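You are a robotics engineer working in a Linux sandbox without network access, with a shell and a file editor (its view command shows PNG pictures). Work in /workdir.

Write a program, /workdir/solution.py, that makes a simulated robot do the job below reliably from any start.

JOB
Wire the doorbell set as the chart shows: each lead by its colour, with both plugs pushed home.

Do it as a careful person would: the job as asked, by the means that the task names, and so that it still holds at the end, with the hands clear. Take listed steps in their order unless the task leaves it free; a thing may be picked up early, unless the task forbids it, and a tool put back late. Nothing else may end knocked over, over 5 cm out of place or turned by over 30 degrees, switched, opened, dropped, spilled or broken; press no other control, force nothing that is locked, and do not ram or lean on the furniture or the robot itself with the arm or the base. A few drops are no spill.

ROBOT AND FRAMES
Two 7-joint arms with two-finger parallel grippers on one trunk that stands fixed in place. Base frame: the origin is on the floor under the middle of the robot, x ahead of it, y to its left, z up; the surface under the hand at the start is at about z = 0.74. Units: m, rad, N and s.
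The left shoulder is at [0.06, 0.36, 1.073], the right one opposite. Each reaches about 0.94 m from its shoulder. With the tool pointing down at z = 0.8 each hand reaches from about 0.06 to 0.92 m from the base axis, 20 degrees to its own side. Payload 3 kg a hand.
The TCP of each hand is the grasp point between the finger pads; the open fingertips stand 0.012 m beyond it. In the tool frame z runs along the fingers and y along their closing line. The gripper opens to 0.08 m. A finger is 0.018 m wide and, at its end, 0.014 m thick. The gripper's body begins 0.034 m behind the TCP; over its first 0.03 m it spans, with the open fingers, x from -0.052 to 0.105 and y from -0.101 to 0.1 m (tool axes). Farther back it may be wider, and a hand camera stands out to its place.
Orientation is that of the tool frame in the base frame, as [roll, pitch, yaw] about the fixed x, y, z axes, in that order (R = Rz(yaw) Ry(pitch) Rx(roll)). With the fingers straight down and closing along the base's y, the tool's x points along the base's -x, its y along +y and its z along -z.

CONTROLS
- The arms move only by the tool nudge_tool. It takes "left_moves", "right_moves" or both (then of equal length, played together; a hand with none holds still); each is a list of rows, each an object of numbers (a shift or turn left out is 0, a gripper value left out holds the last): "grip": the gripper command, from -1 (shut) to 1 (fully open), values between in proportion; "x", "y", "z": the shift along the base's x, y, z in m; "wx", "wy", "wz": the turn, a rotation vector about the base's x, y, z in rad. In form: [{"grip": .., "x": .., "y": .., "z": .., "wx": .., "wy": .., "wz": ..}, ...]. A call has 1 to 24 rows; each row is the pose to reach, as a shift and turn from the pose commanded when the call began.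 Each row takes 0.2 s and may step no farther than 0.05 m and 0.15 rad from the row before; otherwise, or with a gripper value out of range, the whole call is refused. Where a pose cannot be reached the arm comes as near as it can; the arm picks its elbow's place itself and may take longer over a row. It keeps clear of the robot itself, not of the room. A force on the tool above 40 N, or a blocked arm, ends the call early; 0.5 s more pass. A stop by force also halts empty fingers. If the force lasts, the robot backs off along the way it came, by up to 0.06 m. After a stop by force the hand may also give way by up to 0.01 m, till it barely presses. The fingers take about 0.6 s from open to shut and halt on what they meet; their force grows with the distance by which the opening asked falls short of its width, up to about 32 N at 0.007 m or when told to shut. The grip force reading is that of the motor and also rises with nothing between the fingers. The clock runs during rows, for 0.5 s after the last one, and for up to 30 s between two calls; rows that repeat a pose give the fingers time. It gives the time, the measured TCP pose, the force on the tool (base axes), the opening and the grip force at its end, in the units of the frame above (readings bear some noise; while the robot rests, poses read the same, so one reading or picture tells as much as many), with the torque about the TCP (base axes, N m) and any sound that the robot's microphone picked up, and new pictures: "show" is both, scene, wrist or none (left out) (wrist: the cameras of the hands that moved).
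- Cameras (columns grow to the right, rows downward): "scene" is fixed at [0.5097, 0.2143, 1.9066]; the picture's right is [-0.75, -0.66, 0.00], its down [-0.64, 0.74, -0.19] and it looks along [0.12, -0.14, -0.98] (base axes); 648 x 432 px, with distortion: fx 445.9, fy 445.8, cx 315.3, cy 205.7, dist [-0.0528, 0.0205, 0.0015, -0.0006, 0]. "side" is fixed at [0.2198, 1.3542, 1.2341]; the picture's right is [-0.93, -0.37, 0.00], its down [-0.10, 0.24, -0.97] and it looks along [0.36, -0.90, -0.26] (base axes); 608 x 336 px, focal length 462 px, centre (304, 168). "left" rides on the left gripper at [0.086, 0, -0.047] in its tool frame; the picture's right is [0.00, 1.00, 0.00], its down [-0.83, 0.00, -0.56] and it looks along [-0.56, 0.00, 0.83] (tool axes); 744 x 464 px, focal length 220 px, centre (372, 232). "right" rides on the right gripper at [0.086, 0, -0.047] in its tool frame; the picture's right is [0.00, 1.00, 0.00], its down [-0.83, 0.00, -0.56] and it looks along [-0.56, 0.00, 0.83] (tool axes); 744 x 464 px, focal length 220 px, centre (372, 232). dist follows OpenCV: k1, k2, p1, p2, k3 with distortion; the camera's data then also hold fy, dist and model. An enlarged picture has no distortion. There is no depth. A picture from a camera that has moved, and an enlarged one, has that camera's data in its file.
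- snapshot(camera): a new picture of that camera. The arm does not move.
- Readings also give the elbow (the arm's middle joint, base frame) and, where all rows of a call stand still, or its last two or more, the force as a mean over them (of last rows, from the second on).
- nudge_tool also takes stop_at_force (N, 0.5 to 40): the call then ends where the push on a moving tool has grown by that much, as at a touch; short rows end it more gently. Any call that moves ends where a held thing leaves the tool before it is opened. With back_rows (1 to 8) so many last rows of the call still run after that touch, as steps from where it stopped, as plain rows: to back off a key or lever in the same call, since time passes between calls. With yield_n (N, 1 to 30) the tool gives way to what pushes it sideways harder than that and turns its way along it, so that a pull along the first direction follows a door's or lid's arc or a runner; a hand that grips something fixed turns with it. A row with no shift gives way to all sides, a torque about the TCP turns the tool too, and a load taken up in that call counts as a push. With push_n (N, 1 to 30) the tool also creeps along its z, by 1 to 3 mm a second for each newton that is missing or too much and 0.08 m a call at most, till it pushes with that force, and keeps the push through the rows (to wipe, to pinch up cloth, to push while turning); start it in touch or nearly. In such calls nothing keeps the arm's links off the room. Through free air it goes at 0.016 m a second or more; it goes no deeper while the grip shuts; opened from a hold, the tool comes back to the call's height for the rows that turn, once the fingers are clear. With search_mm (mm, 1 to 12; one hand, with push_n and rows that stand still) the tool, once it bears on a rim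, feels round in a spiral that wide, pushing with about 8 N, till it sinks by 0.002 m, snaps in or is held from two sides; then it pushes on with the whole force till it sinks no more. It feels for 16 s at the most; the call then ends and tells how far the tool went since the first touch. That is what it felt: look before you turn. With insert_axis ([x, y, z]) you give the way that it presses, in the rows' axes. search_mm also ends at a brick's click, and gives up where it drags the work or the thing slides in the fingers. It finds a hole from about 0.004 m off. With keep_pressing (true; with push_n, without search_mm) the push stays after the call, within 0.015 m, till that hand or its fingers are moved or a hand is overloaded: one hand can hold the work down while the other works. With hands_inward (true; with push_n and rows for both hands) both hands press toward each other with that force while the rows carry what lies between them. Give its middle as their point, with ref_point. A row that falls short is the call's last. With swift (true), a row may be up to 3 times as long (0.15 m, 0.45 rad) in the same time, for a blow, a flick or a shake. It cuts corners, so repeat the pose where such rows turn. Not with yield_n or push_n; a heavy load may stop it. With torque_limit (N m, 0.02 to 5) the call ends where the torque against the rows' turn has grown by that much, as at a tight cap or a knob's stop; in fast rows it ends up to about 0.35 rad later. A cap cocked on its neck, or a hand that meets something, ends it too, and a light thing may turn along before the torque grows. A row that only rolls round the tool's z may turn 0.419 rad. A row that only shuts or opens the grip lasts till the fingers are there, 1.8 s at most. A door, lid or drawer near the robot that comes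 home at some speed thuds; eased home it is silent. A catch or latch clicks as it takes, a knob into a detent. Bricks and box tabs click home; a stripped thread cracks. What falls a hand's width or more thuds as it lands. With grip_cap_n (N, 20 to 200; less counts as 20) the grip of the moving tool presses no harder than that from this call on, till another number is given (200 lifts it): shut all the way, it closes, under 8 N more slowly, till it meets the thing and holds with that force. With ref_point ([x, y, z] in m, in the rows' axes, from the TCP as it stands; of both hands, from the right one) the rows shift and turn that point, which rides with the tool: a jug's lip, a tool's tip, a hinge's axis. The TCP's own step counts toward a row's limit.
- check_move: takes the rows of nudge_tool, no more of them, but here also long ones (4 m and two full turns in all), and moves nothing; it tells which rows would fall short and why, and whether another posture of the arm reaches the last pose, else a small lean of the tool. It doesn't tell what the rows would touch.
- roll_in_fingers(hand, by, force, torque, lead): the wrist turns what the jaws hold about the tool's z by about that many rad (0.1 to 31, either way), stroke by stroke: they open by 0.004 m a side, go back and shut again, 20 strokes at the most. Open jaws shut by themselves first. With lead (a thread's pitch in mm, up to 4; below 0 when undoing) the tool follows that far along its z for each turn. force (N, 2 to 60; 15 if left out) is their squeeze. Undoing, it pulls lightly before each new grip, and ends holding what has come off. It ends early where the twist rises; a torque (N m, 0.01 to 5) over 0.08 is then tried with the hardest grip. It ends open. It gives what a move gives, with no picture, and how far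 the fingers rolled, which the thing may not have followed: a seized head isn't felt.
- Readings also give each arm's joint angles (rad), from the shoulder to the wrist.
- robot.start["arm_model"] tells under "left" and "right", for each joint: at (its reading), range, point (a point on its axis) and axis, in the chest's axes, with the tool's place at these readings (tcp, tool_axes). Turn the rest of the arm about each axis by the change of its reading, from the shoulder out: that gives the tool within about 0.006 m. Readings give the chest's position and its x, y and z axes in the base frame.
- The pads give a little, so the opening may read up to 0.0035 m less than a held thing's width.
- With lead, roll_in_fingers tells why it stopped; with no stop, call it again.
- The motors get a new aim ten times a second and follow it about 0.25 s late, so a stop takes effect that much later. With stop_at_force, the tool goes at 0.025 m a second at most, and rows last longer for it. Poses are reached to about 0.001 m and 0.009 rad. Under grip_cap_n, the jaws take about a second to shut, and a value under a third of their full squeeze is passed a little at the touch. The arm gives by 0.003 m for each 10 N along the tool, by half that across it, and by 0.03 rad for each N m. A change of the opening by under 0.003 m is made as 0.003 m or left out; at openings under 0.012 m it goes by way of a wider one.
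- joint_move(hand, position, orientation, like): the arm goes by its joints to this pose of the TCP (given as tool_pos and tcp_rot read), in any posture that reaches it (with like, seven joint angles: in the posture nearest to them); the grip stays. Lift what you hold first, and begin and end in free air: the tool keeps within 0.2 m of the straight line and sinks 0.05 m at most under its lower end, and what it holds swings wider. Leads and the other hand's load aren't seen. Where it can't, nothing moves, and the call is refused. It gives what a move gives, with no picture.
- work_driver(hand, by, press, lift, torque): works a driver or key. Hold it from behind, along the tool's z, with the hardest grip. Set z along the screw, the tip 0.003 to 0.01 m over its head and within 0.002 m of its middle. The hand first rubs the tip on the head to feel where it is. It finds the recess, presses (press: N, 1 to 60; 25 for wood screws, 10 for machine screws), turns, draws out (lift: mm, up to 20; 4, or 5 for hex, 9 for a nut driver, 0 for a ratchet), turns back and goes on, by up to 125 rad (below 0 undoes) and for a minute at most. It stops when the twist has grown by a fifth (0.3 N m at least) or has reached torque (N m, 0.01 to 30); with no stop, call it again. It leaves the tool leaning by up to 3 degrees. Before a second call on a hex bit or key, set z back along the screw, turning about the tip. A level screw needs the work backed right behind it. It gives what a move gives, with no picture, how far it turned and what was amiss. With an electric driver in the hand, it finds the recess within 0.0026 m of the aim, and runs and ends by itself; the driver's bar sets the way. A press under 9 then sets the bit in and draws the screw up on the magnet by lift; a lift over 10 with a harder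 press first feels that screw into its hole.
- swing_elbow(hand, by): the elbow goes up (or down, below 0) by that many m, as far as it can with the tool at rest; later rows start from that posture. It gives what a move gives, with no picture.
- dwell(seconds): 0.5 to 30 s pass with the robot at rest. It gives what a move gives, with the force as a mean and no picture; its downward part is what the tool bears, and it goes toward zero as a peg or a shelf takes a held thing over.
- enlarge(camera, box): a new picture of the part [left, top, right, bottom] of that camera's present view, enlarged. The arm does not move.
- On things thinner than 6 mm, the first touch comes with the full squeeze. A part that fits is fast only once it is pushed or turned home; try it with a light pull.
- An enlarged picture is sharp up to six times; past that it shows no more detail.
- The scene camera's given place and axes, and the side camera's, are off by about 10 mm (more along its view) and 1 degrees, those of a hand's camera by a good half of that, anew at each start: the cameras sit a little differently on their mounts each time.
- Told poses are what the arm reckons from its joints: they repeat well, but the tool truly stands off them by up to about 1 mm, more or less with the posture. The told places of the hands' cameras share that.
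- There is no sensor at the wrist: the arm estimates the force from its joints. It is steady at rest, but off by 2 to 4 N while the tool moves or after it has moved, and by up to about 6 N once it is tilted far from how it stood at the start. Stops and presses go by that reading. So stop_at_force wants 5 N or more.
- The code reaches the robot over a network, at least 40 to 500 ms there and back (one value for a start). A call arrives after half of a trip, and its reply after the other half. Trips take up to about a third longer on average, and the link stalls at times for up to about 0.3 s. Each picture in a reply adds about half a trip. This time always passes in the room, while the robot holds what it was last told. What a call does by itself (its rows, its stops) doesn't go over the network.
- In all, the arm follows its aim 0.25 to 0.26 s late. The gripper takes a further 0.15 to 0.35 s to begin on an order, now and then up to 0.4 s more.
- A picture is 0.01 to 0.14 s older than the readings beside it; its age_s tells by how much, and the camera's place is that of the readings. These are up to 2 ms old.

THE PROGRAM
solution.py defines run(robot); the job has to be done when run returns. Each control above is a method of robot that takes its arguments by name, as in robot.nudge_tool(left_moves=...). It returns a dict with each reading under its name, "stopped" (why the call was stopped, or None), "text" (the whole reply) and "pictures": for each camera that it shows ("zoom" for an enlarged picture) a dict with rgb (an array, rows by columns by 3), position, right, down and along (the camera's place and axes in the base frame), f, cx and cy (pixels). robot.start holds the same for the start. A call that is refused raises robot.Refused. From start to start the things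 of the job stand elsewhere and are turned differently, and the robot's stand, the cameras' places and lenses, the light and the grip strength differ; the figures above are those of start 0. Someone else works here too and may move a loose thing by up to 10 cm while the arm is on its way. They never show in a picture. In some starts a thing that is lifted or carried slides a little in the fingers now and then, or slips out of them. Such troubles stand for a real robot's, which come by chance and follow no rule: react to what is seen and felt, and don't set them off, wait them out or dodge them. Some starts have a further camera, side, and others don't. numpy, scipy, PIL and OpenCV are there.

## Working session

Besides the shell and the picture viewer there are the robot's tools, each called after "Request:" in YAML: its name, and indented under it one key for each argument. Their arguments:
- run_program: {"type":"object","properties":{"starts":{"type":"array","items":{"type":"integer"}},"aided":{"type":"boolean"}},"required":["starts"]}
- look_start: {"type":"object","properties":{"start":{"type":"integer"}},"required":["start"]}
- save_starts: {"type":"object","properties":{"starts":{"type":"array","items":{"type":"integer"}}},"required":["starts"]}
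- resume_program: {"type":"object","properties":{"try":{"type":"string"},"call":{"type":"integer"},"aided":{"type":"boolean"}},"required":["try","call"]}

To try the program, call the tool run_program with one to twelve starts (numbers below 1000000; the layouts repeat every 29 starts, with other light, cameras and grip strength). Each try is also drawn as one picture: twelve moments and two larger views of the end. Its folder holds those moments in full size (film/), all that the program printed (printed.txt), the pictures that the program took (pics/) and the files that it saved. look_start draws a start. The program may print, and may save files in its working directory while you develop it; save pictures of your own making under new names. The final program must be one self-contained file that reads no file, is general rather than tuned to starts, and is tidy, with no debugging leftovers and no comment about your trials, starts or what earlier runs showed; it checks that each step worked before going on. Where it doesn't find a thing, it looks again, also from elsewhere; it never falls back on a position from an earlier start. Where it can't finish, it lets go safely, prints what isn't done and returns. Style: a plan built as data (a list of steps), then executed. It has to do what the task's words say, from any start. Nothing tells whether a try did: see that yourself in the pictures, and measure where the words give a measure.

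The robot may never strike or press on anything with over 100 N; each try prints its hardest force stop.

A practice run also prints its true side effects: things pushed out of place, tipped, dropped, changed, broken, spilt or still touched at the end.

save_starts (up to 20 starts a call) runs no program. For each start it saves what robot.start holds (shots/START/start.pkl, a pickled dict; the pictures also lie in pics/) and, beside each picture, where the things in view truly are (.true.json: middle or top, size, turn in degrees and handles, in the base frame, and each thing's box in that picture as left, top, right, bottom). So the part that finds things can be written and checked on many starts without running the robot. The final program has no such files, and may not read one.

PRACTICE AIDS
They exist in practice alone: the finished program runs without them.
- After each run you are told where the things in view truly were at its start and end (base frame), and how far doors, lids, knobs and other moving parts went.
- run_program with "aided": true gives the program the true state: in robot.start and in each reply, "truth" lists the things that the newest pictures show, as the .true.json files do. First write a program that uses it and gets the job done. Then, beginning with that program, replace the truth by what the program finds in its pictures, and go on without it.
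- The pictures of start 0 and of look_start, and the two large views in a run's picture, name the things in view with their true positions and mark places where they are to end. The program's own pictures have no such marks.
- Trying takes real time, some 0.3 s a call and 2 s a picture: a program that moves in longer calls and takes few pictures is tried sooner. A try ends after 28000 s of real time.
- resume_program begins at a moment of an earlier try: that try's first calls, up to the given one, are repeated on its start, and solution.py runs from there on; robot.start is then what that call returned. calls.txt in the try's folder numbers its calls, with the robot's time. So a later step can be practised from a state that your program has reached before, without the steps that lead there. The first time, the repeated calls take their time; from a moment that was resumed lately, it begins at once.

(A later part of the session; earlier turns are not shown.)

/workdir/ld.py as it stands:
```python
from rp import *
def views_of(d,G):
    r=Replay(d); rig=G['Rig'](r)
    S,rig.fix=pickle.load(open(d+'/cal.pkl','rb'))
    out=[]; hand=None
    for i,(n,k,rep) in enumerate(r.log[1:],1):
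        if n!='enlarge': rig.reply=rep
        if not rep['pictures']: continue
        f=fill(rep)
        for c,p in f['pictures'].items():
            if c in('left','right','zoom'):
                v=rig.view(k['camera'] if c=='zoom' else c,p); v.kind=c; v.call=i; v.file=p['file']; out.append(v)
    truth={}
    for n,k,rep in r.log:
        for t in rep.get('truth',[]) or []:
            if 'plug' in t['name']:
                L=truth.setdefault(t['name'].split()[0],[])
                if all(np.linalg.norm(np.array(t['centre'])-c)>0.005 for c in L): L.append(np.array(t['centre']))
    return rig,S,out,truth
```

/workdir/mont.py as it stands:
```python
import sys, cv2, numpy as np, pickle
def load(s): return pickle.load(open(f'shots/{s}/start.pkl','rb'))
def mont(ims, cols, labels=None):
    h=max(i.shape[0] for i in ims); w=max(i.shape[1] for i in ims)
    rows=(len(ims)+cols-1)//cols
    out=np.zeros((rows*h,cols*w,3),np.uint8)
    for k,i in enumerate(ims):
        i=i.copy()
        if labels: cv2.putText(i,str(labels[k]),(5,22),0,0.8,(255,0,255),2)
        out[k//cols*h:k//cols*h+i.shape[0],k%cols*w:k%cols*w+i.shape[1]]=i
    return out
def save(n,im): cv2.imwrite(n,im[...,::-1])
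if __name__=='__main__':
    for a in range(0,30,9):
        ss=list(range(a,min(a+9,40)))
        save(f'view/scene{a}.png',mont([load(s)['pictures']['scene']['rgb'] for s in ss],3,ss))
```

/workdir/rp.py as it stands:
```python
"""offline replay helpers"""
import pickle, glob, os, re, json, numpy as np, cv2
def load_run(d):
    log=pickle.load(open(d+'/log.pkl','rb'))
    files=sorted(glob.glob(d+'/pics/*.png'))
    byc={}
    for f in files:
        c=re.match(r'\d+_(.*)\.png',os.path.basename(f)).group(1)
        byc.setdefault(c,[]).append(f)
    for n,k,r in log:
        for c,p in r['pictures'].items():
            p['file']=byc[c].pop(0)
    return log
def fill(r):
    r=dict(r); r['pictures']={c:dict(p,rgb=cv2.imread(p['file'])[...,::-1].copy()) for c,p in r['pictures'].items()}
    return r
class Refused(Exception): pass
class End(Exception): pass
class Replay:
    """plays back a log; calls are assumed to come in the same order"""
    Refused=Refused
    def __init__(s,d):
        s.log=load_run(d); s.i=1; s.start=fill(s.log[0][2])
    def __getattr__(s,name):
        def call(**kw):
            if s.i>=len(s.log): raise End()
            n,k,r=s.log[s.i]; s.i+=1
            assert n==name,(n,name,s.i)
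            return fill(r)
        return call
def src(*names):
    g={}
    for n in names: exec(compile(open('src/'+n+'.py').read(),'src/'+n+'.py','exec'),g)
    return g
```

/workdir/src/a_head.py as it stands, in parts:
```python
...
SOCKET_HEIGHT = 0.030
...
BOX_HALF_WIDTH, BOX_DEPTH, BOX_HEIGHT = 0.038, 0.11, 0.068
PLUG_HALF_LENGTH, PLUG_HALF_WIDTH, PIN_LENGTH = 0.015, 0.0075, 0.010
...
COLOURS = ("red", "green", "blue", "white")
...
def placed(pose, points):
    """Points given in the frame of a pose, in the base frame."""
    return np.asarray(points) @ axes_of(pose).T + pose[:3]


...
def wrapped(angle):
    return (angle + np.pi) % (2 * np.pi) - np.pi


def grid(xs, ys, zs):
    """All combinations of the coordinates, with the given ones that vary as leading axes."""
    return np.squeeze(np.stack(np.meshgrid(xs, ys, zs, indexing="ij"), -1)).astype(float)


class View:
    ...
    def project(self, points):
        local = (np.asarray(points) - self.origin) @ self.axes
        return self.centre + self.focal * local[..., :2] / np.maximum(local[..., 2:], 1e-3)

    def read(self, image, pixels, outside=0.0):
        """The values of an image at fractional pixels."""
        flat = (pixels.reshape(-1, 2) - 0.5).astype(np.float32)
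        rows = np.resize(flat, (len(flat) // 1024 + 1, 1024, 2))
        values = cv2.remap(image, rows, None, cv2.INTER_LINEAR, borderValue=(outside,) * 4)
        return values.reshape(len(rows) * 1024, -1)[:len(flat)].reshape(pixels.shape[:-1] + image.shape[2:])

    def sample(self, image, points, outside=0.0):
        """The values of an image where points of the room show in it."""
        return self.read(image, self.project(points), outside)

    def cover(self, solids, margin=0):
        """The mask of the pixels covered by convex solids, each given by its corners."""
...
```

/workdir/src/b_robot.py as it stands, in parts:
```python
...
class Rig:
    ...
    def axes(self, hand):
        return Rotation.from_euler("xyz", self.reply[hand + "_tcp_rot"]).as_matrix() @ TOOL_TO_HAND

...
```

View /workdir/view/b.png

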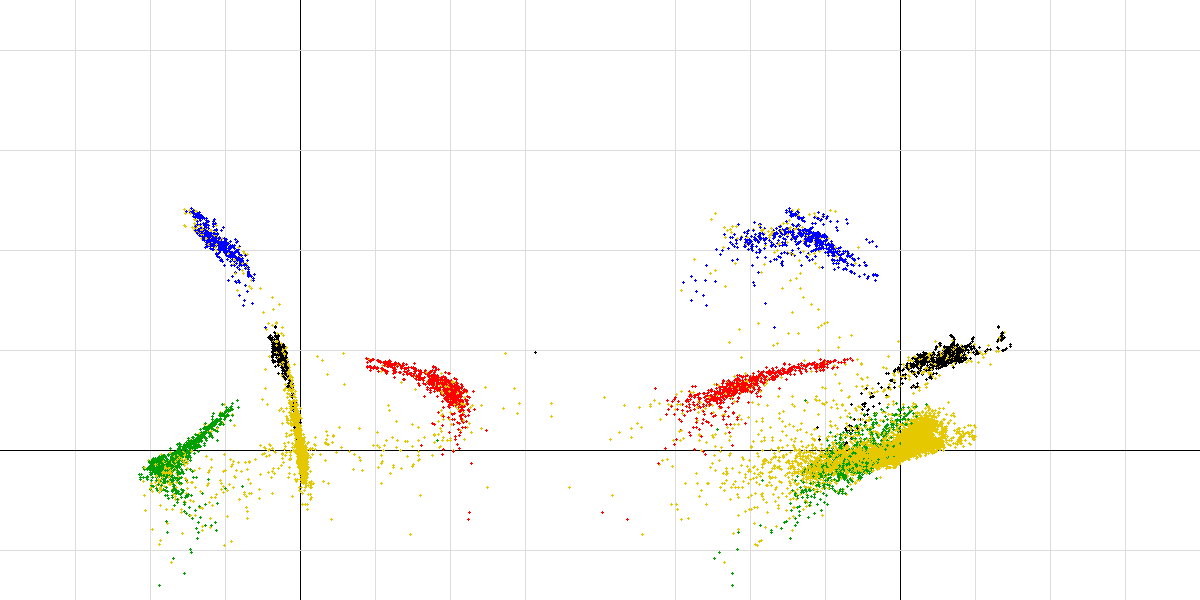

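```bash
cd /workdir && cat > src/d_bench.py <<'EOF'
# ---------------------------------------------------------------- the table, the boxes and the hand

def block(xs, ys, zs):
    return grid(xs, ys, zs).reshape(-1, 3)


def hand_solids(gap):
    """Convex solids that hold what a hand's camera sees of its own hand, in the hand's frame."""
    fingers = [np.vstack([block((-0.009, 0.009), (side * gap / 2, side * (gap / 2 + 0.015)), -0.012),
                          block((-0.011, 0.011), (side * gap / 2, side * (gap / 2 + 0.020)), 0.010),
                          block((-0.013, 0.013), (side * gap / 2, side * (gap / 2 + 0.038)), 0.035)])
               for side in (1, -1)]
    return fingers + [block((-0.022, 0.022), (-0.1, 0.1), (0.033, 0.06))]


def hand_points(gap):
    """Points on the underside of a hand, in its frame."""
    across = np.linspace(-0.1, 0.1, 21)
    return np.vstack([*hand_solids(gap)[:2], block((-0.018, 0.018), across, 0.034), block((-0.03, 0.03), across, 0.06),
                      block((0.03, 0.053), (-0.02, 0, 0.02), 0.045),
                      block(np.linspace(-0.11, -0.06, 4), (-0.025, 0, 0.025), 0.033)])


class Bench:
    """The table and the row of boxes, as they follow from the sockets."""

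    def __init__(self, sockets):
        self.face_x, height = np.median(sockets, axis=0)[::2]
        self.sockets = block(self.face_x, sockets[:, 1], height)
        self.table_z = height - SOCKET_HEIGHT
        self.middle_y = sockets[:, 1].mean()
        self.table = np.array([[self.face_x - 0.25, self.middle_y - 0.45], [self.face_x, self.middle_y + 0.45]])
        rows = np.split(sockets[:, 1], np.flatnonzero(np.diff(sockets[:, 1]) > 2 * BOX_HALF_WIDTH) + 1)
        self.boxes, self.tops = [], []
        for ys in rows:
            depth = 2 * BOX_HALF_WIDTH if len(ys) == 1 else WIDE_BOX_DEPTH
            self.boxes.append(block((self.face_x, self.face_x + depth), (ys[0] - BOX_HALF_WIDTH, ys[-1] + BOX_HALF_WIDTH),
                                    (self.table_z, self.table_z + BOX_HEIGHT)))
            if len(ys) == 1:
                self.tops.append(self.boxes[-1] + block((0.006, -0.006), (0.006, -0.006), (BOX_HEIGHT, BOX_TOP_HEIGHT)))
        self.chart_zone = block((self.face_x + 0.13, self.face_x + 0.4), self.middle_y + np.array([-0.4, 0.4]),
                                (self.table_z, self.table_z + 0.3))

    def clearance(self, points):
        """The least distance of the points from the boxes and the chart."""
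        solids = np.array([*self.boxes, *self.tops, self.chart_zone])
        outside = np.maximum(solids[:, :1] - points, points - solids[:, -1:])
        return np.linalg.norm(np.maximum(outside, 0), axis=2).min()

    def on_table(self, point, margin=0.0):
        return bool(np.all(point[:2] > self.table[0] + margin) and np.all(point[:2] < self.table[1] - margin))

    def measure_table(self, views):
        """Find the table's edges in the views."""
        xs, ys = self.face_x + np.arange(-0.5, 0.35, 0.005), self.middle_y + np.arange(-0.9, 0.9, 0.005)
        plane = grid(xs, ys, self.table_z)
        seen = np.any([view.sample(view.shares["table"], plane) > 0.5 for view in views], axis=0)
        along_x, along_y = xs[seen.sum(1) > 40], ys[seen.sum(0) > 20]
        if len(along_x) and len(along_y):
            self.table = np.array([[along_x[0], along_y[0]], [along_x[-1], along_y[-1]]])

    def paint(self, view):
        """Give the view its `shares`: for each colour, how far a pixel shows it; NaN where hand or boxes show."""
        scale = view.focal / 220
        hand = view.cover([placed(view.hand_pose, solid) for solid in hand_solids(view.gap)], int(3 * scale))
        hidden = hand | view.cover(self.boxes + self.tops, int(2 * scale))
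        logs = np.log(cv2.GaussianBlur(view.rgb, (0, 0), 0.7) + 3)
        features = np.stack([logs[..., 0] - logs[..., 1], logs[..., 2] - logs[..., 1], logs[..., 1]], -1)
        top = grid(*(np.linspace(*ends, 150) for ends in self.table.T), self.table_z)
        known = view.sample(np.where(hidden[..., None], np.nan, features), top, np.nan).reshape(-1, 3)
        known = known[np.isfinite(known[:, 0])]
        red, blue, light = np.moveaxis(features - np.median(known if len(known) else features.reshape(-1, 3), 0), -1, 0)
        pale = blue - 0.25 * light
        table = (np.abs(red) < 0.12) & (np.abs(pale) < 0.2) & ~hidden
        window = (int(50 * scale),) * 2
        pale = pale - cv2.blur(pale * table, window) / (cv2.blur(np.float32(table), window) + 0.02)

        def over(value, width):
            return np.clip(value / width + 0.5, 0, 1)

        shares = {"red": over(red - 0.35, 0.2),
                  "green": over(-red - 0.33, 0.2) * over(0.4 - blue, 0.1),
                  "blue": over(blue - 0.64, 0.12) * over(-red - 0.15, 0.1) * over(0.2 - light, 0.2)}
        near_blue = cv2.dilate(shares["blue"], np.ones((5, 5), np.uint8))
        shares["white"] = over(pale - 0.18, 0.1) * over(0.2 - np.abs(red + 0.1), 0.1) * over(light + 0.9, 0.2) * (1 - near_blue)
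        shares["table"] = table
        view.shares = {name: np.where(hidden, np.nan, share).astype(np.float32) for name, share in shares.items()}
        return view


EOF
cat > src/e_plugs.py <<'EOF'
# ---------------------------------------------------------------- finding plugs

PLUG_RIM = [(0.0035 * np.sign([np.cos(corner), np.sin(corner)]) + 0.004 * np.array([np.cos(corner + turn), np.sin(corner + turn)]))
            for corner in np.pi * np.array([0.25, 0.75, 1.25, 1.75]) for turn in np.pi * np.linspace(-0.25, 0.25, 4)]
PLUG_BODY = np.array([(x, *point) for x in (-PLUG_HALF_LENGTH, PLUG_HALF_LENGTH) for point in PLUG_RIM])


def outline(view, colour, plug, reach):
    """Points on the outline of a plug's body, their outward steps of 1 m in pixels, and the colour across it."""
    pixels = view.project(placed(plug, PLUG_BODY))
    hull = cv2.convexHull(pixels.astype(np.float32), returnPoints=False).ravel()
    hull = np.append(hull, hull[0])
    edges = np.diff(pixels[hull], axis=0)
    lengths = np.linalg.norm(edges, axis=1) + 1e-9
    way = np.append(0, np.cumsum(lengths))
    stations = (np.arange(60) + 0.5) / 60 * way[-1]
    points = np.column_stack([np.interp(stations, way, column) for column in PLUG_BODY[hull].T])
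    scale = view.focal / max((plug[:3] - view.origin) @ view.axes[:, 2], 0.02)
    outward = (edges[:, ::-1] * (1, -1) * scale / lengths[:, None])[np.searchsorted(way, stations) - 1]
    across = view.project(placed(plug, points))[:, None] + outward[:, None] * np.linspace(-reach, reach, 21)[:, None]
    return points, outward, view.read(view.shares[colour], across, np.nan)


def likeness(views, colour, plug):
    """How well the views show a plug's body there, up to 1, and how much of its outline they show."""
    rises, fills = [], []
    for view in views:
        profiles = outline(view, colour, plug, 0.0025)[2]
        rises.append(profiles[:, 0] - profiles[:, -1])
        fills.append(view.sample(view.shares[colour], placed(plug, block((-0.01, 0, 0.01), (-0.003, 0.003), 0)), np.nan))
    rises, fills = (values[np.isfinite(values)] for values in (np.concatenate(rises), np.concatenate(fills)))
    return (rises.sum() / max(len(rises), 25)) * (fills.mean() if len(fills) else 0.0), len(rises) / 60


def fit_plug(views, colour, guess, slack):
    """The pose near `guess` whose outline fits the views; `slack` tells how far each figure may be off."""
    plug, steps = np.array(guess, float), np.array([1e-4, 1e-4, 1e-4, 1e-2, 1e-2])
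    for reach in (0.006, 0.005, 0.004, 0.003, 0.002, 0.002, 0.002):
        rows, errors = [np.diag(1 / slack)], [(guess - plug) / slack]
        for view in views:
            points, outward, profiles = outline(view, colour, plug, reach)
            good = (profiles[:, 0] > 0.6) & (profiles[:, -1] < 0.4) & np.isfinite(profiles.sum(1))
            error = (profiles[good].mean(1) - 0.5) * 2 * reach
            pixels = [view.project(placed(plug + step, points[good])) for step in (0, *np.diag(steps))]
            slope = np.sum((np.array(pixels[1:]) - pixels[0]) * outward[good], 2).T / steps / np.sum(outward[0] ** 2)
            weight = 1 / (0.001 + 2 / np.linalg.norm(outward[0])) / np.hypot(1, 4 * error / reach)
            rows.append(slope * weight[:, None])
            errors.append(error * weight)
        plug += np.linalg.lstsq(np.vstack(rows), np.concatenate(errors), rcond=None)[0]
    return plug


def tail(views, colour, plug):
    """How much the views show of a strain relief and a cable behind the plug."""
    sleeve = placed(plug, block((-0.018, -0.020, -0.022), (-0.002, 0, 0.002), 0))
    cable = placed(plug, grid((-0.028, -0.031, -0.034), np.linspace(-0.004, 0.004, 7), -0.001))
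    total = 0.0
    for view in views:
        share = view.shares[colour]
        total += np.nan_to_num(view.sample(share, sleeve, np.nan), nan=0.5).mean()
        total += np.nan_to_num(view.sample(share, cable, np.nan), nan=0.5).max(1).mean()
    return total


def turned_round(plug):
    return np.array([*plug[:3], wrapped(plug[3] + np.pi), -plug[4]])


def lying_plugs(bench, views, colour, area=None):
    """The plugs of a colour that lie on the table, or on the given area of it, the clearest first."""
    height, pitch = bench.table_z + PLUG_HALF_WIDTH, 0.0015
    plane = grid(*(np.arange(*ends, pitch) for ends in np.transpose(bench.table if area is None else area)), height)
    slack = np.array([0.03, 0.03, 0.003, 1.0, 0.1])
    found = []
    for view in views:
        steep = np.linalg.norm(plane[..., :2] - view.origin[:2], axis=-1) < 2.2 * (view.origin[2] - height)
        thickness = ndimage.distance_transform_edt((view.sample(view.shares[colour], plane) > 0.5) & steep) * pitch
        cores = ndimage.uniform_filter(thickness, 7)
        for spot in plane[(cores == ndimage.maximum_filter(cores, 11)) & (thickness > 0.0045) & (thickness < 0.02)]:
            if any(np.linalg.norm(spot - plug[:3]) < 0.012 for _, plug in found):
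                continue
            guesses = [np.array([*spot, yaw, 0]) for yaw in np.arange(0, np.pi, np.pi / 12)]
            plug = max(guesses, key=lambda guess: likeness([view], colour, guess)[0])
            plug = fit_plug(views, colour, fit_plug([view], colour, plug, slack), slack)
            score = likeness(views, colour, plug)[0]
            if score > 0.5:
                found.append((score, max(plug, turned_round(plug), key=lambda way: tail(views, colour, way))))
    plugs = []
    for _, plug in sorted(found, key=lambda entry: -entry[0]):
        if all(np.linalg.norm(plug[:3] - other[:3]) > 0.012 for other in plugs):
            plugs.append(plug)
    return plugs


EOF
sed -i 's/^BOX_HALF_WIDTH, BOX_DEPTH, BOX_HEIGHT = .*/BOX_HALF_WIDTH, WIDE_BOX_DEPTH, BOX_HEIGHT, BOX_TOP_HEIGHT = 0.038, 0.11, 0.068, 0.034/' src/a_head.py
cat > t10.py <<'EOF'
from ld import *
from mont import *
import glob,time,sys
np.set_printoptions(precision=1, suppress=True, linewidth=200)
G=src('a_head','b_robot','c_sockets','d_bench','e_plugs'); globals().update(G)
def vis(v):
    o=(v.rgb*0.35)
    for c,col in (('red',(255,0,0)),('green',(0,255,0)),('blue',(0,80,255)),('white',(255,255,255))):
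        s=np.nan_to_num(v.shares[c])[...,None]; o=o*(1-s)+s*np.array(col)
    h=np.isnan(v.shares['red']); o[h]=v.rgb[h]*0.7+(40,0,60)
    return np.clip(o,0,255).astype('u1')
def draw(im,v,p,col=(255,0,255)):
    h=cv2.convexHull(np.round((v.project(placed(p,PLUG_BODY))-0.5)*8).astype('i4'))
    cv2.polylines(im,[h],True,col,1,cv2.LINE_AA,3)
    a,b=np.round((v.project(placed(p,[(0.015,0,0),(0.025,0,0)]))-0.5)*8).astype(int)
    cv2.line(im,tuple(map(int,a)),tuple(map(int,b)),col,1,cv2.LINE_AA,3)
if __name__=='__main__':
  ims=[]
  for d in sorted(glob.glob('runs/008_*'))+['runs/007_start15']:
    rig,S,V,T=views_of(d,G); B=Bench(S)
    k=[i for i,v in enumerate(V) if v.kind=='zoom'][0]
    t=time.time()
    sv=[B.paint(v) for v in V[k+1:k+3]]; B.measure_table(sv)
    print(d,(B.table-(B.face_x,B.middle_y)).ravel()*100)
    I=[vis(v) for v in sv]
    for c in COLOURS:
        P=lying_plugs(B,sv,c)
        print('  ',c,' | '.join(f"{min((p[:3]-q for q in T[c]),key=np.linalg.norm)*1e3} {np.degrees(p[3:])} {likeness(sv,c,p)[0]:.2f} {tail(sv,c,p)-tail(sv,c,turned_round(p)):.1f}" for p in P))
        for p in P:
            for im,v in zip(I,sv): draw(im,v,p)
    print('  t',round(time.time()-t,1))
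    if d[-2:] in('t0','t8','23'): ims+=[i[::-1,::-1] for i in I]
  save('view/a.png',mont(ims,2))
EOF
python3 t10.py
```

```text
runs/008_start0 [-28.5 -69.5  34.5  69.5]
   red [0.1 0.9 0.7] [67.3  1.1] 0.89 3.9 | [0.7 1.2 0.6] [66.7  0.8] 0.89 4.0
   green [0.  1.  0.5] [118.    0.3] 0.81 3.4 | [-0.3  0.9 -0. ] [119.1   0.2] 0.80 3.6
   blue [-0.1 -1.3 -0.9] [50.6 -0.7] 0.84 0.2 | [0.2 0.7 0.4] [-94.1  -0. ] 0.71 3.8
   white [0.8 1.2 1.5] [-110.7   -0.6] 0.73 2.0 | [-0.5 -0.3  0.7] [-120.9    0.9] 0.73 2.4
  t 5.6
runs/008_start11 [-28.5 -70.   34.5  69.5]
   red [-0.2  0.5  2.1] [64.7  0.8] 0.90 3.9 | [0.5 0.7 2.2] [64.1  0.4] 0.89 3.9
   green [ 1.  -0.4  1.1] [77.5 -0.1] 0.83 3.2 | [ 1.  -1.2  2.2] [76.5  0.2] 0.82 3.2
   blue [0.  0.8 2.6] [-107.2   -0.3] 0.69 2.5 | [ 0.8 -0.3  2.7] [-106.6   -0.5] 0.68 2.1
   white [ 0.3 -1.3  1.7] [-123.6   -0.4] 0.78 1.2 | [500.2   8.2   1.5] [99.6 -0.3] 0.58 0.2 | [ 1.  -0.7  2.1] [-120.9    0.3] 0.54 2.0
  t 2.7
runs/008_start16 [-29.  -70.   34.5  70. ]
   red [ 0.1  1.5 -0.2] [74.8  0. ] 0.89 3.5 | [0.  1.3 0.7] [73.4  0.2] 0.84 3.7
   green [0.2 1.1 0.2] [102.9   0.1] 0.86 2.9 | [ 0.2 -0.   0.4] [103.6  -0.4] 0.84 2.8
   blue [ 1.   0.  -0.1] [-88.6   0.1] 0.74 3.7 | [ 1.1  0.5 -0.2] [-87.2   0.2] 0.72 3.8
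   white [ -87.9 -609.5    0.3] [90.1 -0.7] 0.73 0.0 | [ -87.9 -623.3    0.4] [-90.    0.4] 0.67 0.2 | [-0.5 -0.1  0.2] [-103.5    1. ] 0.66 2.2 | [ -88.  -562.1    0.4] [-89.8   0.6] 0.64 0.0 | [ -88.  -520.6    0.4] [90.  -0.2] 0.60 0.5 | [151.  606.8   0.4] [188.5  -0.6] 0.58 0.8 | [-0.2 -0.5  0.2] [-102.9    0.4] 0.58 2.5 | [ -88.  -538.8    0.4] [90.3 -0.4] 0.52 0.1 | [-37.2 485.4   0.5] [90.   0.5] 0.52 1.0 | [ -88.1 -578.7    0.4] [90.6 -0.5] 0.51 0.0
  t 12.0
runs/008_start20 [-29.  -68.5  24.5  70.5]
   red [-0.6  2.   0. ] [94.5  1.1] 0.90 3.7 | [-0.9  2.1 -0.3] [86.   0.7] 0.90 3.8
   green [-0.6  2.2  0.3] [109.5   0.1] 0.84 3.2 | [-1.5  1.8  0.6] [104.7  -0.1] 0.83 3.1
   blue [0.3 1.7 0.7] [-53.6  -0.1] 0.64 3.7 | [-2.3  8.5  1.1] [-62.5   0.1] 0.54 0.1
   white [-1.5  1.4  1.7] [-126.4   -0.6] 0.86 2.1 | [-1.1  2.1  2.2] [-127.3   -0.1] 0.85 2.2 | [-206.8 -511.1    0.4] [90.7 -0.3] 0.61 0.1 | [  21.1 -678.8    0.3] [-177.9   -0.7] 0.59 1.0 | [ 65.7 695.3   0.3] [179.5   0.5] 0.56 1.0
  t 10.4
runs/008_start23 [-29.  -70.   33.5  69.5]
   red [-0.8 -0.3  0.1] [94.8 -0.3] 0.85 3.9 | [ 0.3 -0.8 -0. ] [93.9 -0.3] 0.85 3.9
   green [ 0.1 -1.7  0.5] [115.5   0.7] 0.80 3.2 | [ 0.  -2.4  0.6] [114.6   0.7] 0.78 2.9
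   blue [-0.7 -1.1  0.3] [-109.2   -0.1] 0.69 3.6 | [ 0.1 -0.6  1.3] [-107.4   -0.1] 0.67 3.0
   white [ 0.6 -2.1  1.8] [-60.7   0.3] 0.76 2.2 | [ 0.4 -2.4  1.9] [-66.5   0.5] 0.69 2.3 | [-75.7 316.2   0.6] [-90.1  -0.3] 0.65 1.1 | [ -29.5 -388.4    0.5] [52.7 -0.2] 0.64 1.8 | [-74.8 541.4   0.7] [89.2  0.3] 0.61 0.5 | [-74.8 556.4   0.6] [89.6  0.5] 0.60 0.8 | [-75.7 328.6   0.5] [-90.   -0.1] 0.58 0.5 | [ 183.6 -679.2    0.6] [-178.7   -0.5] 0.58 1.0 | [-75.8 450.6   0.6] [89.9  0.3] 0.58 0.0 | [-75.7 493.7   0.6] [89.4  0.5] 0.58 0.0 | [-75.7 341.8   0.6] [-90.2  -0.1] 0.57 0.0 | [-75.8 472.5   0.6] [89.7  0.4] 0.57 0.0 | [-75.7 429.    0.6] [-90.2  -0.3] 0.57 0.0 | [-75.8 389.2   0.6] [-90.1  -0.5] 0.57 0.0 | [-75.8 408.4   0.6] [89.7  0.1] 0.56 0.0 | [-75.7 374.4   0.6] [-89.7  -0.2] 0.56 0.0 | [-75.7 510.9   0.6] [89.5  0.3] 0.54 0.0 | [-75.7 355.7   0.6] [-90.2  -0.2] 0.54 0.0
  t 6.4
runs/008_start3 [-29.  -70.   34.5  70. ]
   red [ 0.9 -1.6  0.9] [95.8  0.1] 0.89 3.6 | [ 0.9 -1.1  0.8] [96.2 -0.4] 0.87 3.6
   green [-0.6 -1.3 -0.5] [53.9 -0.6] 0.89 2.0 | [-1.3 -0.8 -0.7] [54.1 -0.3] 0.87 2.0
   blue [ 1.9 -0.9  0. ] [-94.1   0.5] 0.69 3.9 | [ 2.1 -1.3  0.2] [-93.6   0.2] 0.64 3.8
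   white [ 1.4 -1.3  1.2] [-56.9   0.4] 0.85 2.1 | [ 1.2 -1.   1.3] [-56.8   0.7] 0.85 2.1 | [-167.3  536.     1. ] [89.7  0.8] 0.66 0.8 | [-167.9  291.9    1. ] [-90.8  -0.2] 0.66 0.3 | [-167.8  378.7    1. ] [89.6  0.2] 0.65 0.0 | [-168.   408.2    1. ] [90.2  0.3] 0.65 0.0 | [-167.9  305.2    1. ] [-89.6  -0.2] 0.65 0.0 | [-168.1  321.7    1. ] [90.8  0.1] 0.65 0.2 | [-168.1  355.8    1. ] [-91.1  -0.2] 0.64 0.2 | [-168.2  339.3    1. ] [90.   0.2] 0.64 0.0 | [-167.9  393.2    1. ] [90.5  0.2] 0.62 0.0 | [-167.9  428.5    1. ] [88.6  0.6] 0.61 0.0 | [-167.6  474.8    1. ] [90.2  0.6] 0.61 0.0 | [-167.4  453.3    1. ] [90.1  0.3] 0.60 0.0 | [-167.5  515.2    1. ] [-92.4  -0.5] 0.60 0.2 | [-167.9  493.2    1. ] [90.7  0.2] 0.56 0.0 | [-168.2  278.2    1. ] [-92.1  -0.1] 0.56 0.6
  t 5.6
runs/008_start4 [-29.  -70.   24.   69.5]
   red [ 0.9 -0.9 -0.2] [96.   0.3] 0.90 3.6 | [-0.1 -0.3 -0.5] [104.3  -0. ] 0.89 3.6
   green [ 0.1 -0.8  0.9] [87.7  0.5] 0.87 2.6 | [ 0.2  0.2 -0.6] [93.1  0.1] 0.84 3.8
   blue [ 0.3 -0.7 -0.1] [-113.     0.1] 0.78 3.6 | [1.2 4.2 0.3] [-107.     0.3] 0.68 1.4
   white [ 398.1 -225.3    0.1] [-90.6   0.2] 0.81 0.5 | [ 0.6 -1.5  0.3] [-91.5  -0.2] 0.80 2.2 | [ 0.8 -1.4  0.8] [-93.7  -0.6] 0.71 2.2 | [-56.1 459.5   0.3] [89.6  0.5] 0.57 0.6 | [  99.3 -812.     0.2] [179.2   0.5] 0.56 1.0
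  t 8.0
runs/008_start8 [-28.5 -70.5  34.5  69.5]
   red [ 1.5 -0.2  1.1] [88.1  1.1] 0.90 3.9 | [ 1.6 -0.5  0.8] [87.8  0.7] 0.89 3.9
   green [ 1.3 -2.3  0.9] [119.2   0.2] 0.84 3.2 | [ 1.6 -1.5  0.8] [118.4  -0. ] 0.82 3.1
   blue [ 1.5 -2.9 -0.5] [-82.8   0.4] 0.78 3.6 | [ 1.5 -2.2 -0. ] [-79.6   0.1] 0.78 3.6
   white [ 1.4 -2.9  0.5] [-93.8   0.2] 0.79 2.2 | [ 1.3 -2.4  0.2] [-96.5   0.1] 0.72 2.2 | [499.7 119.3   1.2] [-0.5  0.2] 0.67 0.5 | [483.7 119.7   1.4] [-0.6  0.2] 0.61 0.3
  t 3.5
runs/007_start15 [-16.  -69.5  34.5  70.5]
   red [ 0.6 -0.1  0.2] [120.4  -0.2] 0.89 1.8 | [-0.2  0.4  1. ] [119.2   0.3] 0.81 2.0
   green [-1.4  0.2  0.9] [110.6   1.5] 0.88 2.1 | [-0.6 -1.   0.7] [110.6   1.4] 0.84 3.4
   blue [-0.1  0.1  0.5] [-68.3  -0.1] 0.88 1.9 | [0.4 0.3 0.5] [-70.5  -0.6] 0.67 2.8
   white 
  t 1.0
```

View /workdir/view/a.png

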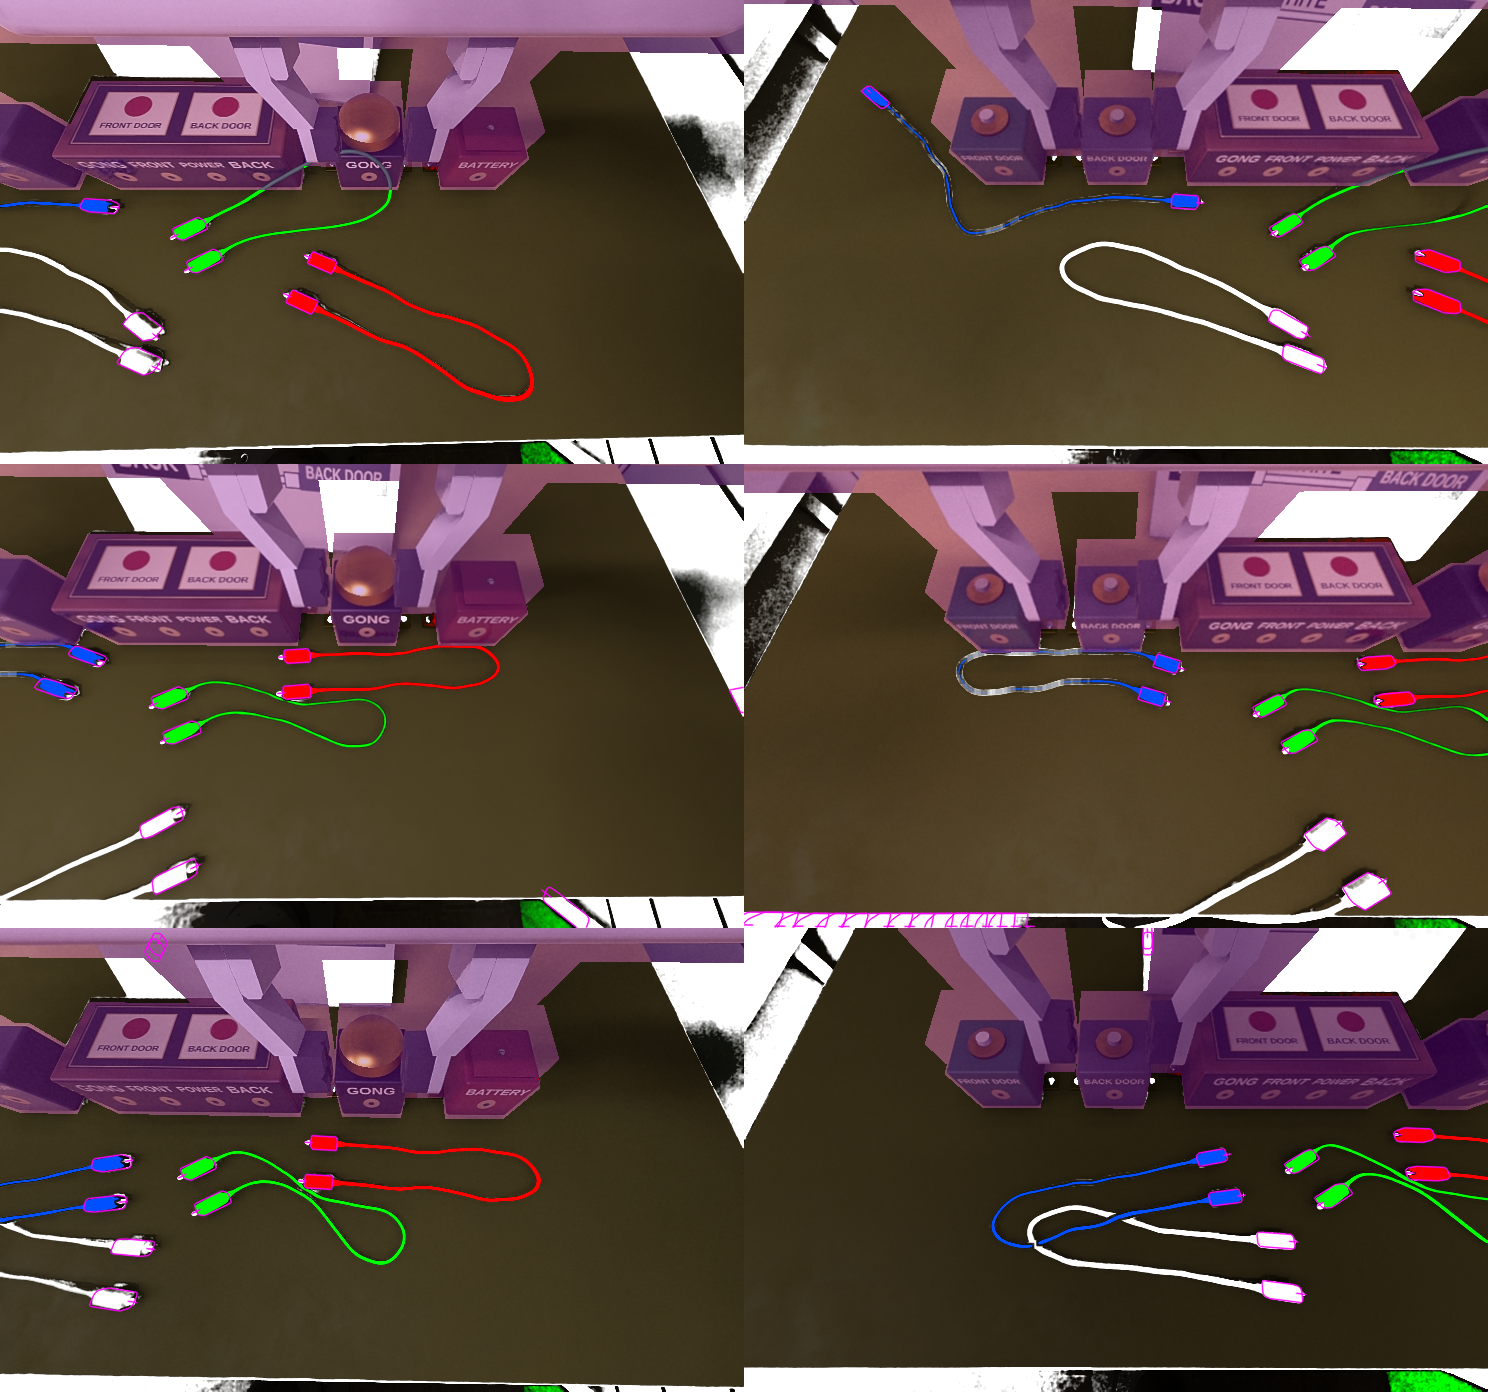

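```bash
cd /workdir && python3 - <<'EOF'
s=open('src/d_bench.py').read()
a=s.index('    def measure_table')
s=s[:a]+'''    def measure_table(self, views):
        """Find the table's edges in the views."""
        xs, ys = self.face_x + np.arange(-0.5, 0.16, 0.004), self.middle_y + np.arange(-0.9, 0.9, 0.004)
        plane = grid(xs, ys, self.table_z)
        seen = np.any([view.sample(np.float32(self.tints(view)[-1]), plane) > 0.5 for view in views], axis=0)
        along_x, along_y = xs[seen.sum(1) > 60], ys[seen.sum(0) > 30]
        if len(along_x) and len(along_y):
            self.table = np.array([[along_x[0], along_y[0]], [along_x[-1], along_y[-1]]])

    def tints(self, view):
        """Redness, blueness and lightness against the table; the masks of what is hidden, and of bare table."""
        scale = view.focal / 220
        hand = view.cover([placed(view.hand_pose, solid) for solid in hand_solids(view.gap)], int(3 * scale))
        hidden = hand | view.cover([*self.boxes, *self.tops, self.chart_zone], int(2 * scale))
        logs = np.log(cv2.GaussianBlur(view.rgb, (0, 0), 0.7) + 3)
        tints = np.stack([logs[..., 0] - logs[..., 1], logs[..., 2] - logs[..., 1], logs[..., 1]], -1)
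        top = self.table_mask(view) & ~hidden
        red, blue, light = np.moveaxis(tints - np.median(tints[top if top.any() else ...].reshape(-1, 3)[::7], 0), -1, 0)
        bare = (np.abs(red) < 0.13) & (blue - 0.25 * light < 0.22) & ~hidden
        return red, blue, light, ~top, bare

    def table_mask(self, view):
        rows, columns = np.indices(view.rgb.shape[:2]) + 0.5
        rays = np.stack([columns - view.centre[0], rows - view.centre[1], 0 * rows + view.focal], -1) @ view.axes.T
        spots = view.origin[:2] + rays[..., :2] * (self.table_z - view.origin[2]) / np.minimum(rays[..., 2:], -1e-6)
        return np.all((spots > self.table[0] + 0.006) & (spots < self.table[1] - 0.006), axis=-1)

    def paint(self, view):
        """Give the view its `shares`: for each colour, how far a pixel shows it; NaN where no table would show."""
        red, blue, light, hidden, bare = self.tints(view)
        bare, window = np.float32(bare & ~hidden), (int(0.23 * view.focal),) * 2

        def local(tint):
            return tint - cv2.blur(tint * bare, window) / (cv2.blur(bare, window) + 0.02)

        def over(value, width):
            return np.clip(value / width + 0.5, 0, 1)

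        shares = {"red": over(red - 0.35, 0.2),
                  "green": over(-red - 0.30, 0.2) * over(0.38 - blue, 0.1),
                  "blue": over(local(blue - 0.6 * light) - 0.68, 0.16) * over(blue - 0.38, 0.1) * over(-red - 0.08, 0.06)}
        near_blue = cv2.dilate(shares["blue"], np.ones((5, 5), np.uint8))
        shares["white"] = (over(local(blue - 0.25 * light) - 0.18, 0.1) * over(0.2 - np.abs(red + 0.1), 0.1)
                           * over(local(light) + 0.8, 0.2) * (1 - near_blue))
        view.shares = {name: np.where(hidden, np.nan, share).astype(np.float32) for name, share in shares.items()}
        return view


'''
open('src/d_bench.py','w').write(s)
s=open('src/e_plugs.py').read()
s=s.replace("max(len(rises), 25)","max(len(rises), 45)")
open('src/e_plugs.py','w').write(s)
s=open('t10.py').read()
s=s.replace("sv=[B.paint(v) for v in V[k+1:k+3]]; B.measure_table(sv)","B.measure_table(V[k+1:k+3]); sv=[B.paint(v) for v in V[k+1:k+3]]").replace("in('t0','t8','23')","in('15','20','11')")
open('t10.py','w').write(s)
EOF
python3 t10.py | cut -c1-170
```

```text
runs/008_start0 [-28.8 -69.2  15.6  69.6]
   red [0.1 0.9 0.7] [67.2  1.1] 0.89 3.9 | [0.7 1.2 0.6] [66.7  0.8] 0.89 4.0
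   green [-0.   1.1  0.5] [119.    0.3] 0.84 3.5 | [-0.4  1.  -0. ] [120.1   0. ] 0.82 3.6
   blue [0.  1.3 1.7] [-95.1   0.2] 0.86 3.0
   white [0.9 1.9 1.4] [-110.5   -0.5] 0.71 2.1 | [-0.9 -0.   0.8] [-117.9    0.9] 0.67 2.5
  t 1.3
runs/008_start11 [-28.8 -70.   15.6  69.6]
   red [-0.2  0.5  2.1] [64.7  0.8] 0.90 3.9 | [0.5 0.7 2.2] [64.1  0.4] 0.89 3.9
   green [ 0.9 -0.5  1.3] [77.2  0.1] 0.86 3.2 | [ 0.9 -1.1  2.5] [75.7 -0.2] 0.84 3.2
   blue [ 1.4 -1.6  2.2] [-115.     1.2] 0.87 3.2 | [ 0.4 -0.2  2.4] [-113.3    0.5] 0.86 3.4
   white [ 0.5 -1.3  1.8] [-123.8   -0.5] 0.85 1.2 | [ 1.3 -0.9  2.2] [-122.6    0.2] 0.54 2.0
  t 1.2
runs/008_start16 [-28.8 -69.6  15.6  70. ]
   red [ 0.1  1.5 -0.2] [74.8  0. ] 0.89 3.5 | [0.  1.3 0.7] [73.3  0.2] 0.84 3.7
   green [0.2 1.3 0. ] [103.6  -0. ] 0.88 3.0 | [0.2 0.2 0.4] [104.2  -0.6] 0.87 2.9
   blue [0.7 0.6 0.2] [-88.4   0.1] 0.86 3.4 | [0.3 1.6 0.7] [-90.3   1.6] 0.85 2.8
   white [-0.5 -0.   0.3] [-103.1    0.5] 0.66 2.3 | [0.2 0.7 0.2] [-103.     0.5] 0.57 2.2
  t 1.1
runs/008_start20 [-28.8 -68.8  15.6  70.4]
   red [-0.6  2.   0. ] [94.5  1.1] 0.90 3.7 | [-0.9  2.1 -0.3] [86.   0.7] 0.90 3.8
   green [-1.4  1.8  0.5] [105.6  -0.1] 0.86 3.2 | [-0.7  2.2  0.2] [109.2  -0.1] 0.85 3.2
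   blue [-1.9  4.9  1.2] [-53.    0.5] 0.76 2.9 | [-2.1  5.6  1.7] [-54.4   0.1] 0.72 2.7
   white [-1.6  1.3  1.7] [-126.4   -0.7] 0.86 2.2 | [-1.1  2.1  2.2] [-127.2   -0.3] 0.85 2.2
  t 1.1
runs/008_start23 [-28.8 -70.   15.6  69.2]
   red [-0.8 -0.4  0.1] [94.8 -0.3] 0.85 3.9 | [ 0.3 -0.8 -0. ] [93.9 -0.3] 0.85 3.9
   green [ 0.1 -1.6  0.7] [116.4   0.4] 0.83 3.2 | [-0.  -2.2  0.7] [115.5   0.5] 0.81 3.1
   blue [-0.7 -1.8  0.8] [-113.6    0.4] 0.86 3.7 | [ 0.  -1.3  1.2] [-112.     0.5] 0.83 3.3
   white [ 0.5 -1.9  1.7] [-60.4   0.4] 0.73 2.1 | [ 1.  -1.5  1.9] [-58.9   0.2] 0.65 2.8
  t 1.1
runs/008_start3 [-28.8 -70.   15.6  70. ]
   red [ 0.9 -1.7  0.9] [95.8  0.2] 0.89 3.6 | [ 0.9 -1.1  0.8] [96.2 -0.4] 0.87 3.6
   green [-0.4 -1.1 -0.4] [53.9 -0.7] 0.90 2.0 | [-1.  -0.5 -0.5] [54.2 -0.6] 0.88 2.0
   blue [1.3 0.8 2.8] [-94.4   0.9] 0.80 3.1 | [ 1.8 -1.5  0.9] [-91.9  -0.1] 0.77 3.6
   white [ 1.3 -1.1  1.2] [-57.    0.6] 0.86 2.1 | [ 1.1 -0.9  1.3] [-56.8   0.8] 0.85 2.1
  t 1.1
runs/008_start4 [-28.8 -70.   15.6  69.6]
   red [ 0.9 -0.9 -0.2] [96.   0.3] 0.90 3.6 | [-0.  -0.3 -0.5] [104.3  -0. ] 0.89 3.6
   green [ 0.1 -0.7  1.2] [88.   0.3] 0.88 2.6 | [ 0.5 -6.2 -0.4] [92.5 -0.5] 0.65 2.1
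   blue [ 0.  -0.7  0.5] [-110.8    0.2] 0.90 2.8 | [ 0.6 -0.2  0.6] [-110.9    0.6] 0.90 3.0
   white [ 0.6 -1.5  0.4] [-92.1  -0.1] 0.81 2.5 | [ 0.7 -1.5  0.5] [-93.4   0.4] 0.70 2.3
  t 1.1
runs/008_start8 [-28.4 -70.4  15.6  69.6]
   red [ 1.5 -0.2  1.1] [88.1  1.1] 0.90 3.9 | [ 1.6 -0.5  0.9] [87.8  0.7] 0.89 3.9
   green [ 1.2 -2.1  1. ] [119.8   0.2] 0.86 3.3 | [ 1.5 -1.3  0.7] [119.1  -0. ] 0.84 3.3
   blue [ 1.  -0.5  2.1] [-81.8   0.7] 0.86 2.7 | [ 1.4 -1.9  0.2] [-78.5   0.3] 0.83 3.5
   white [ 1.4 -2.9  0.4] [-92.7   0.3] 0.78 2.2 | [ 1.5 -2.7 -0.2] [-98.    0.5] 0.71 2.3
  t 1.1
runs/007_start15 [-15.6 -69.6  15.6  70.4]
   red [ 0.4 -0.4  0.6] [122.5   0.6] 0.88 1.2 | [-0.2  0.4  1. ] [119.2   0.2] 0.81 2.0
   green [-0.7 -0.9  0.8] [110.4   1.2] 0.86 3.4
   blue [-0.6 -0.2  0.4] [-69.4  -0.8] 0.90 1.8 | [-0.2 -0.9  0.7] [-70.2  -0.3] 0.77 2.8
   white 
  t 1.0
```

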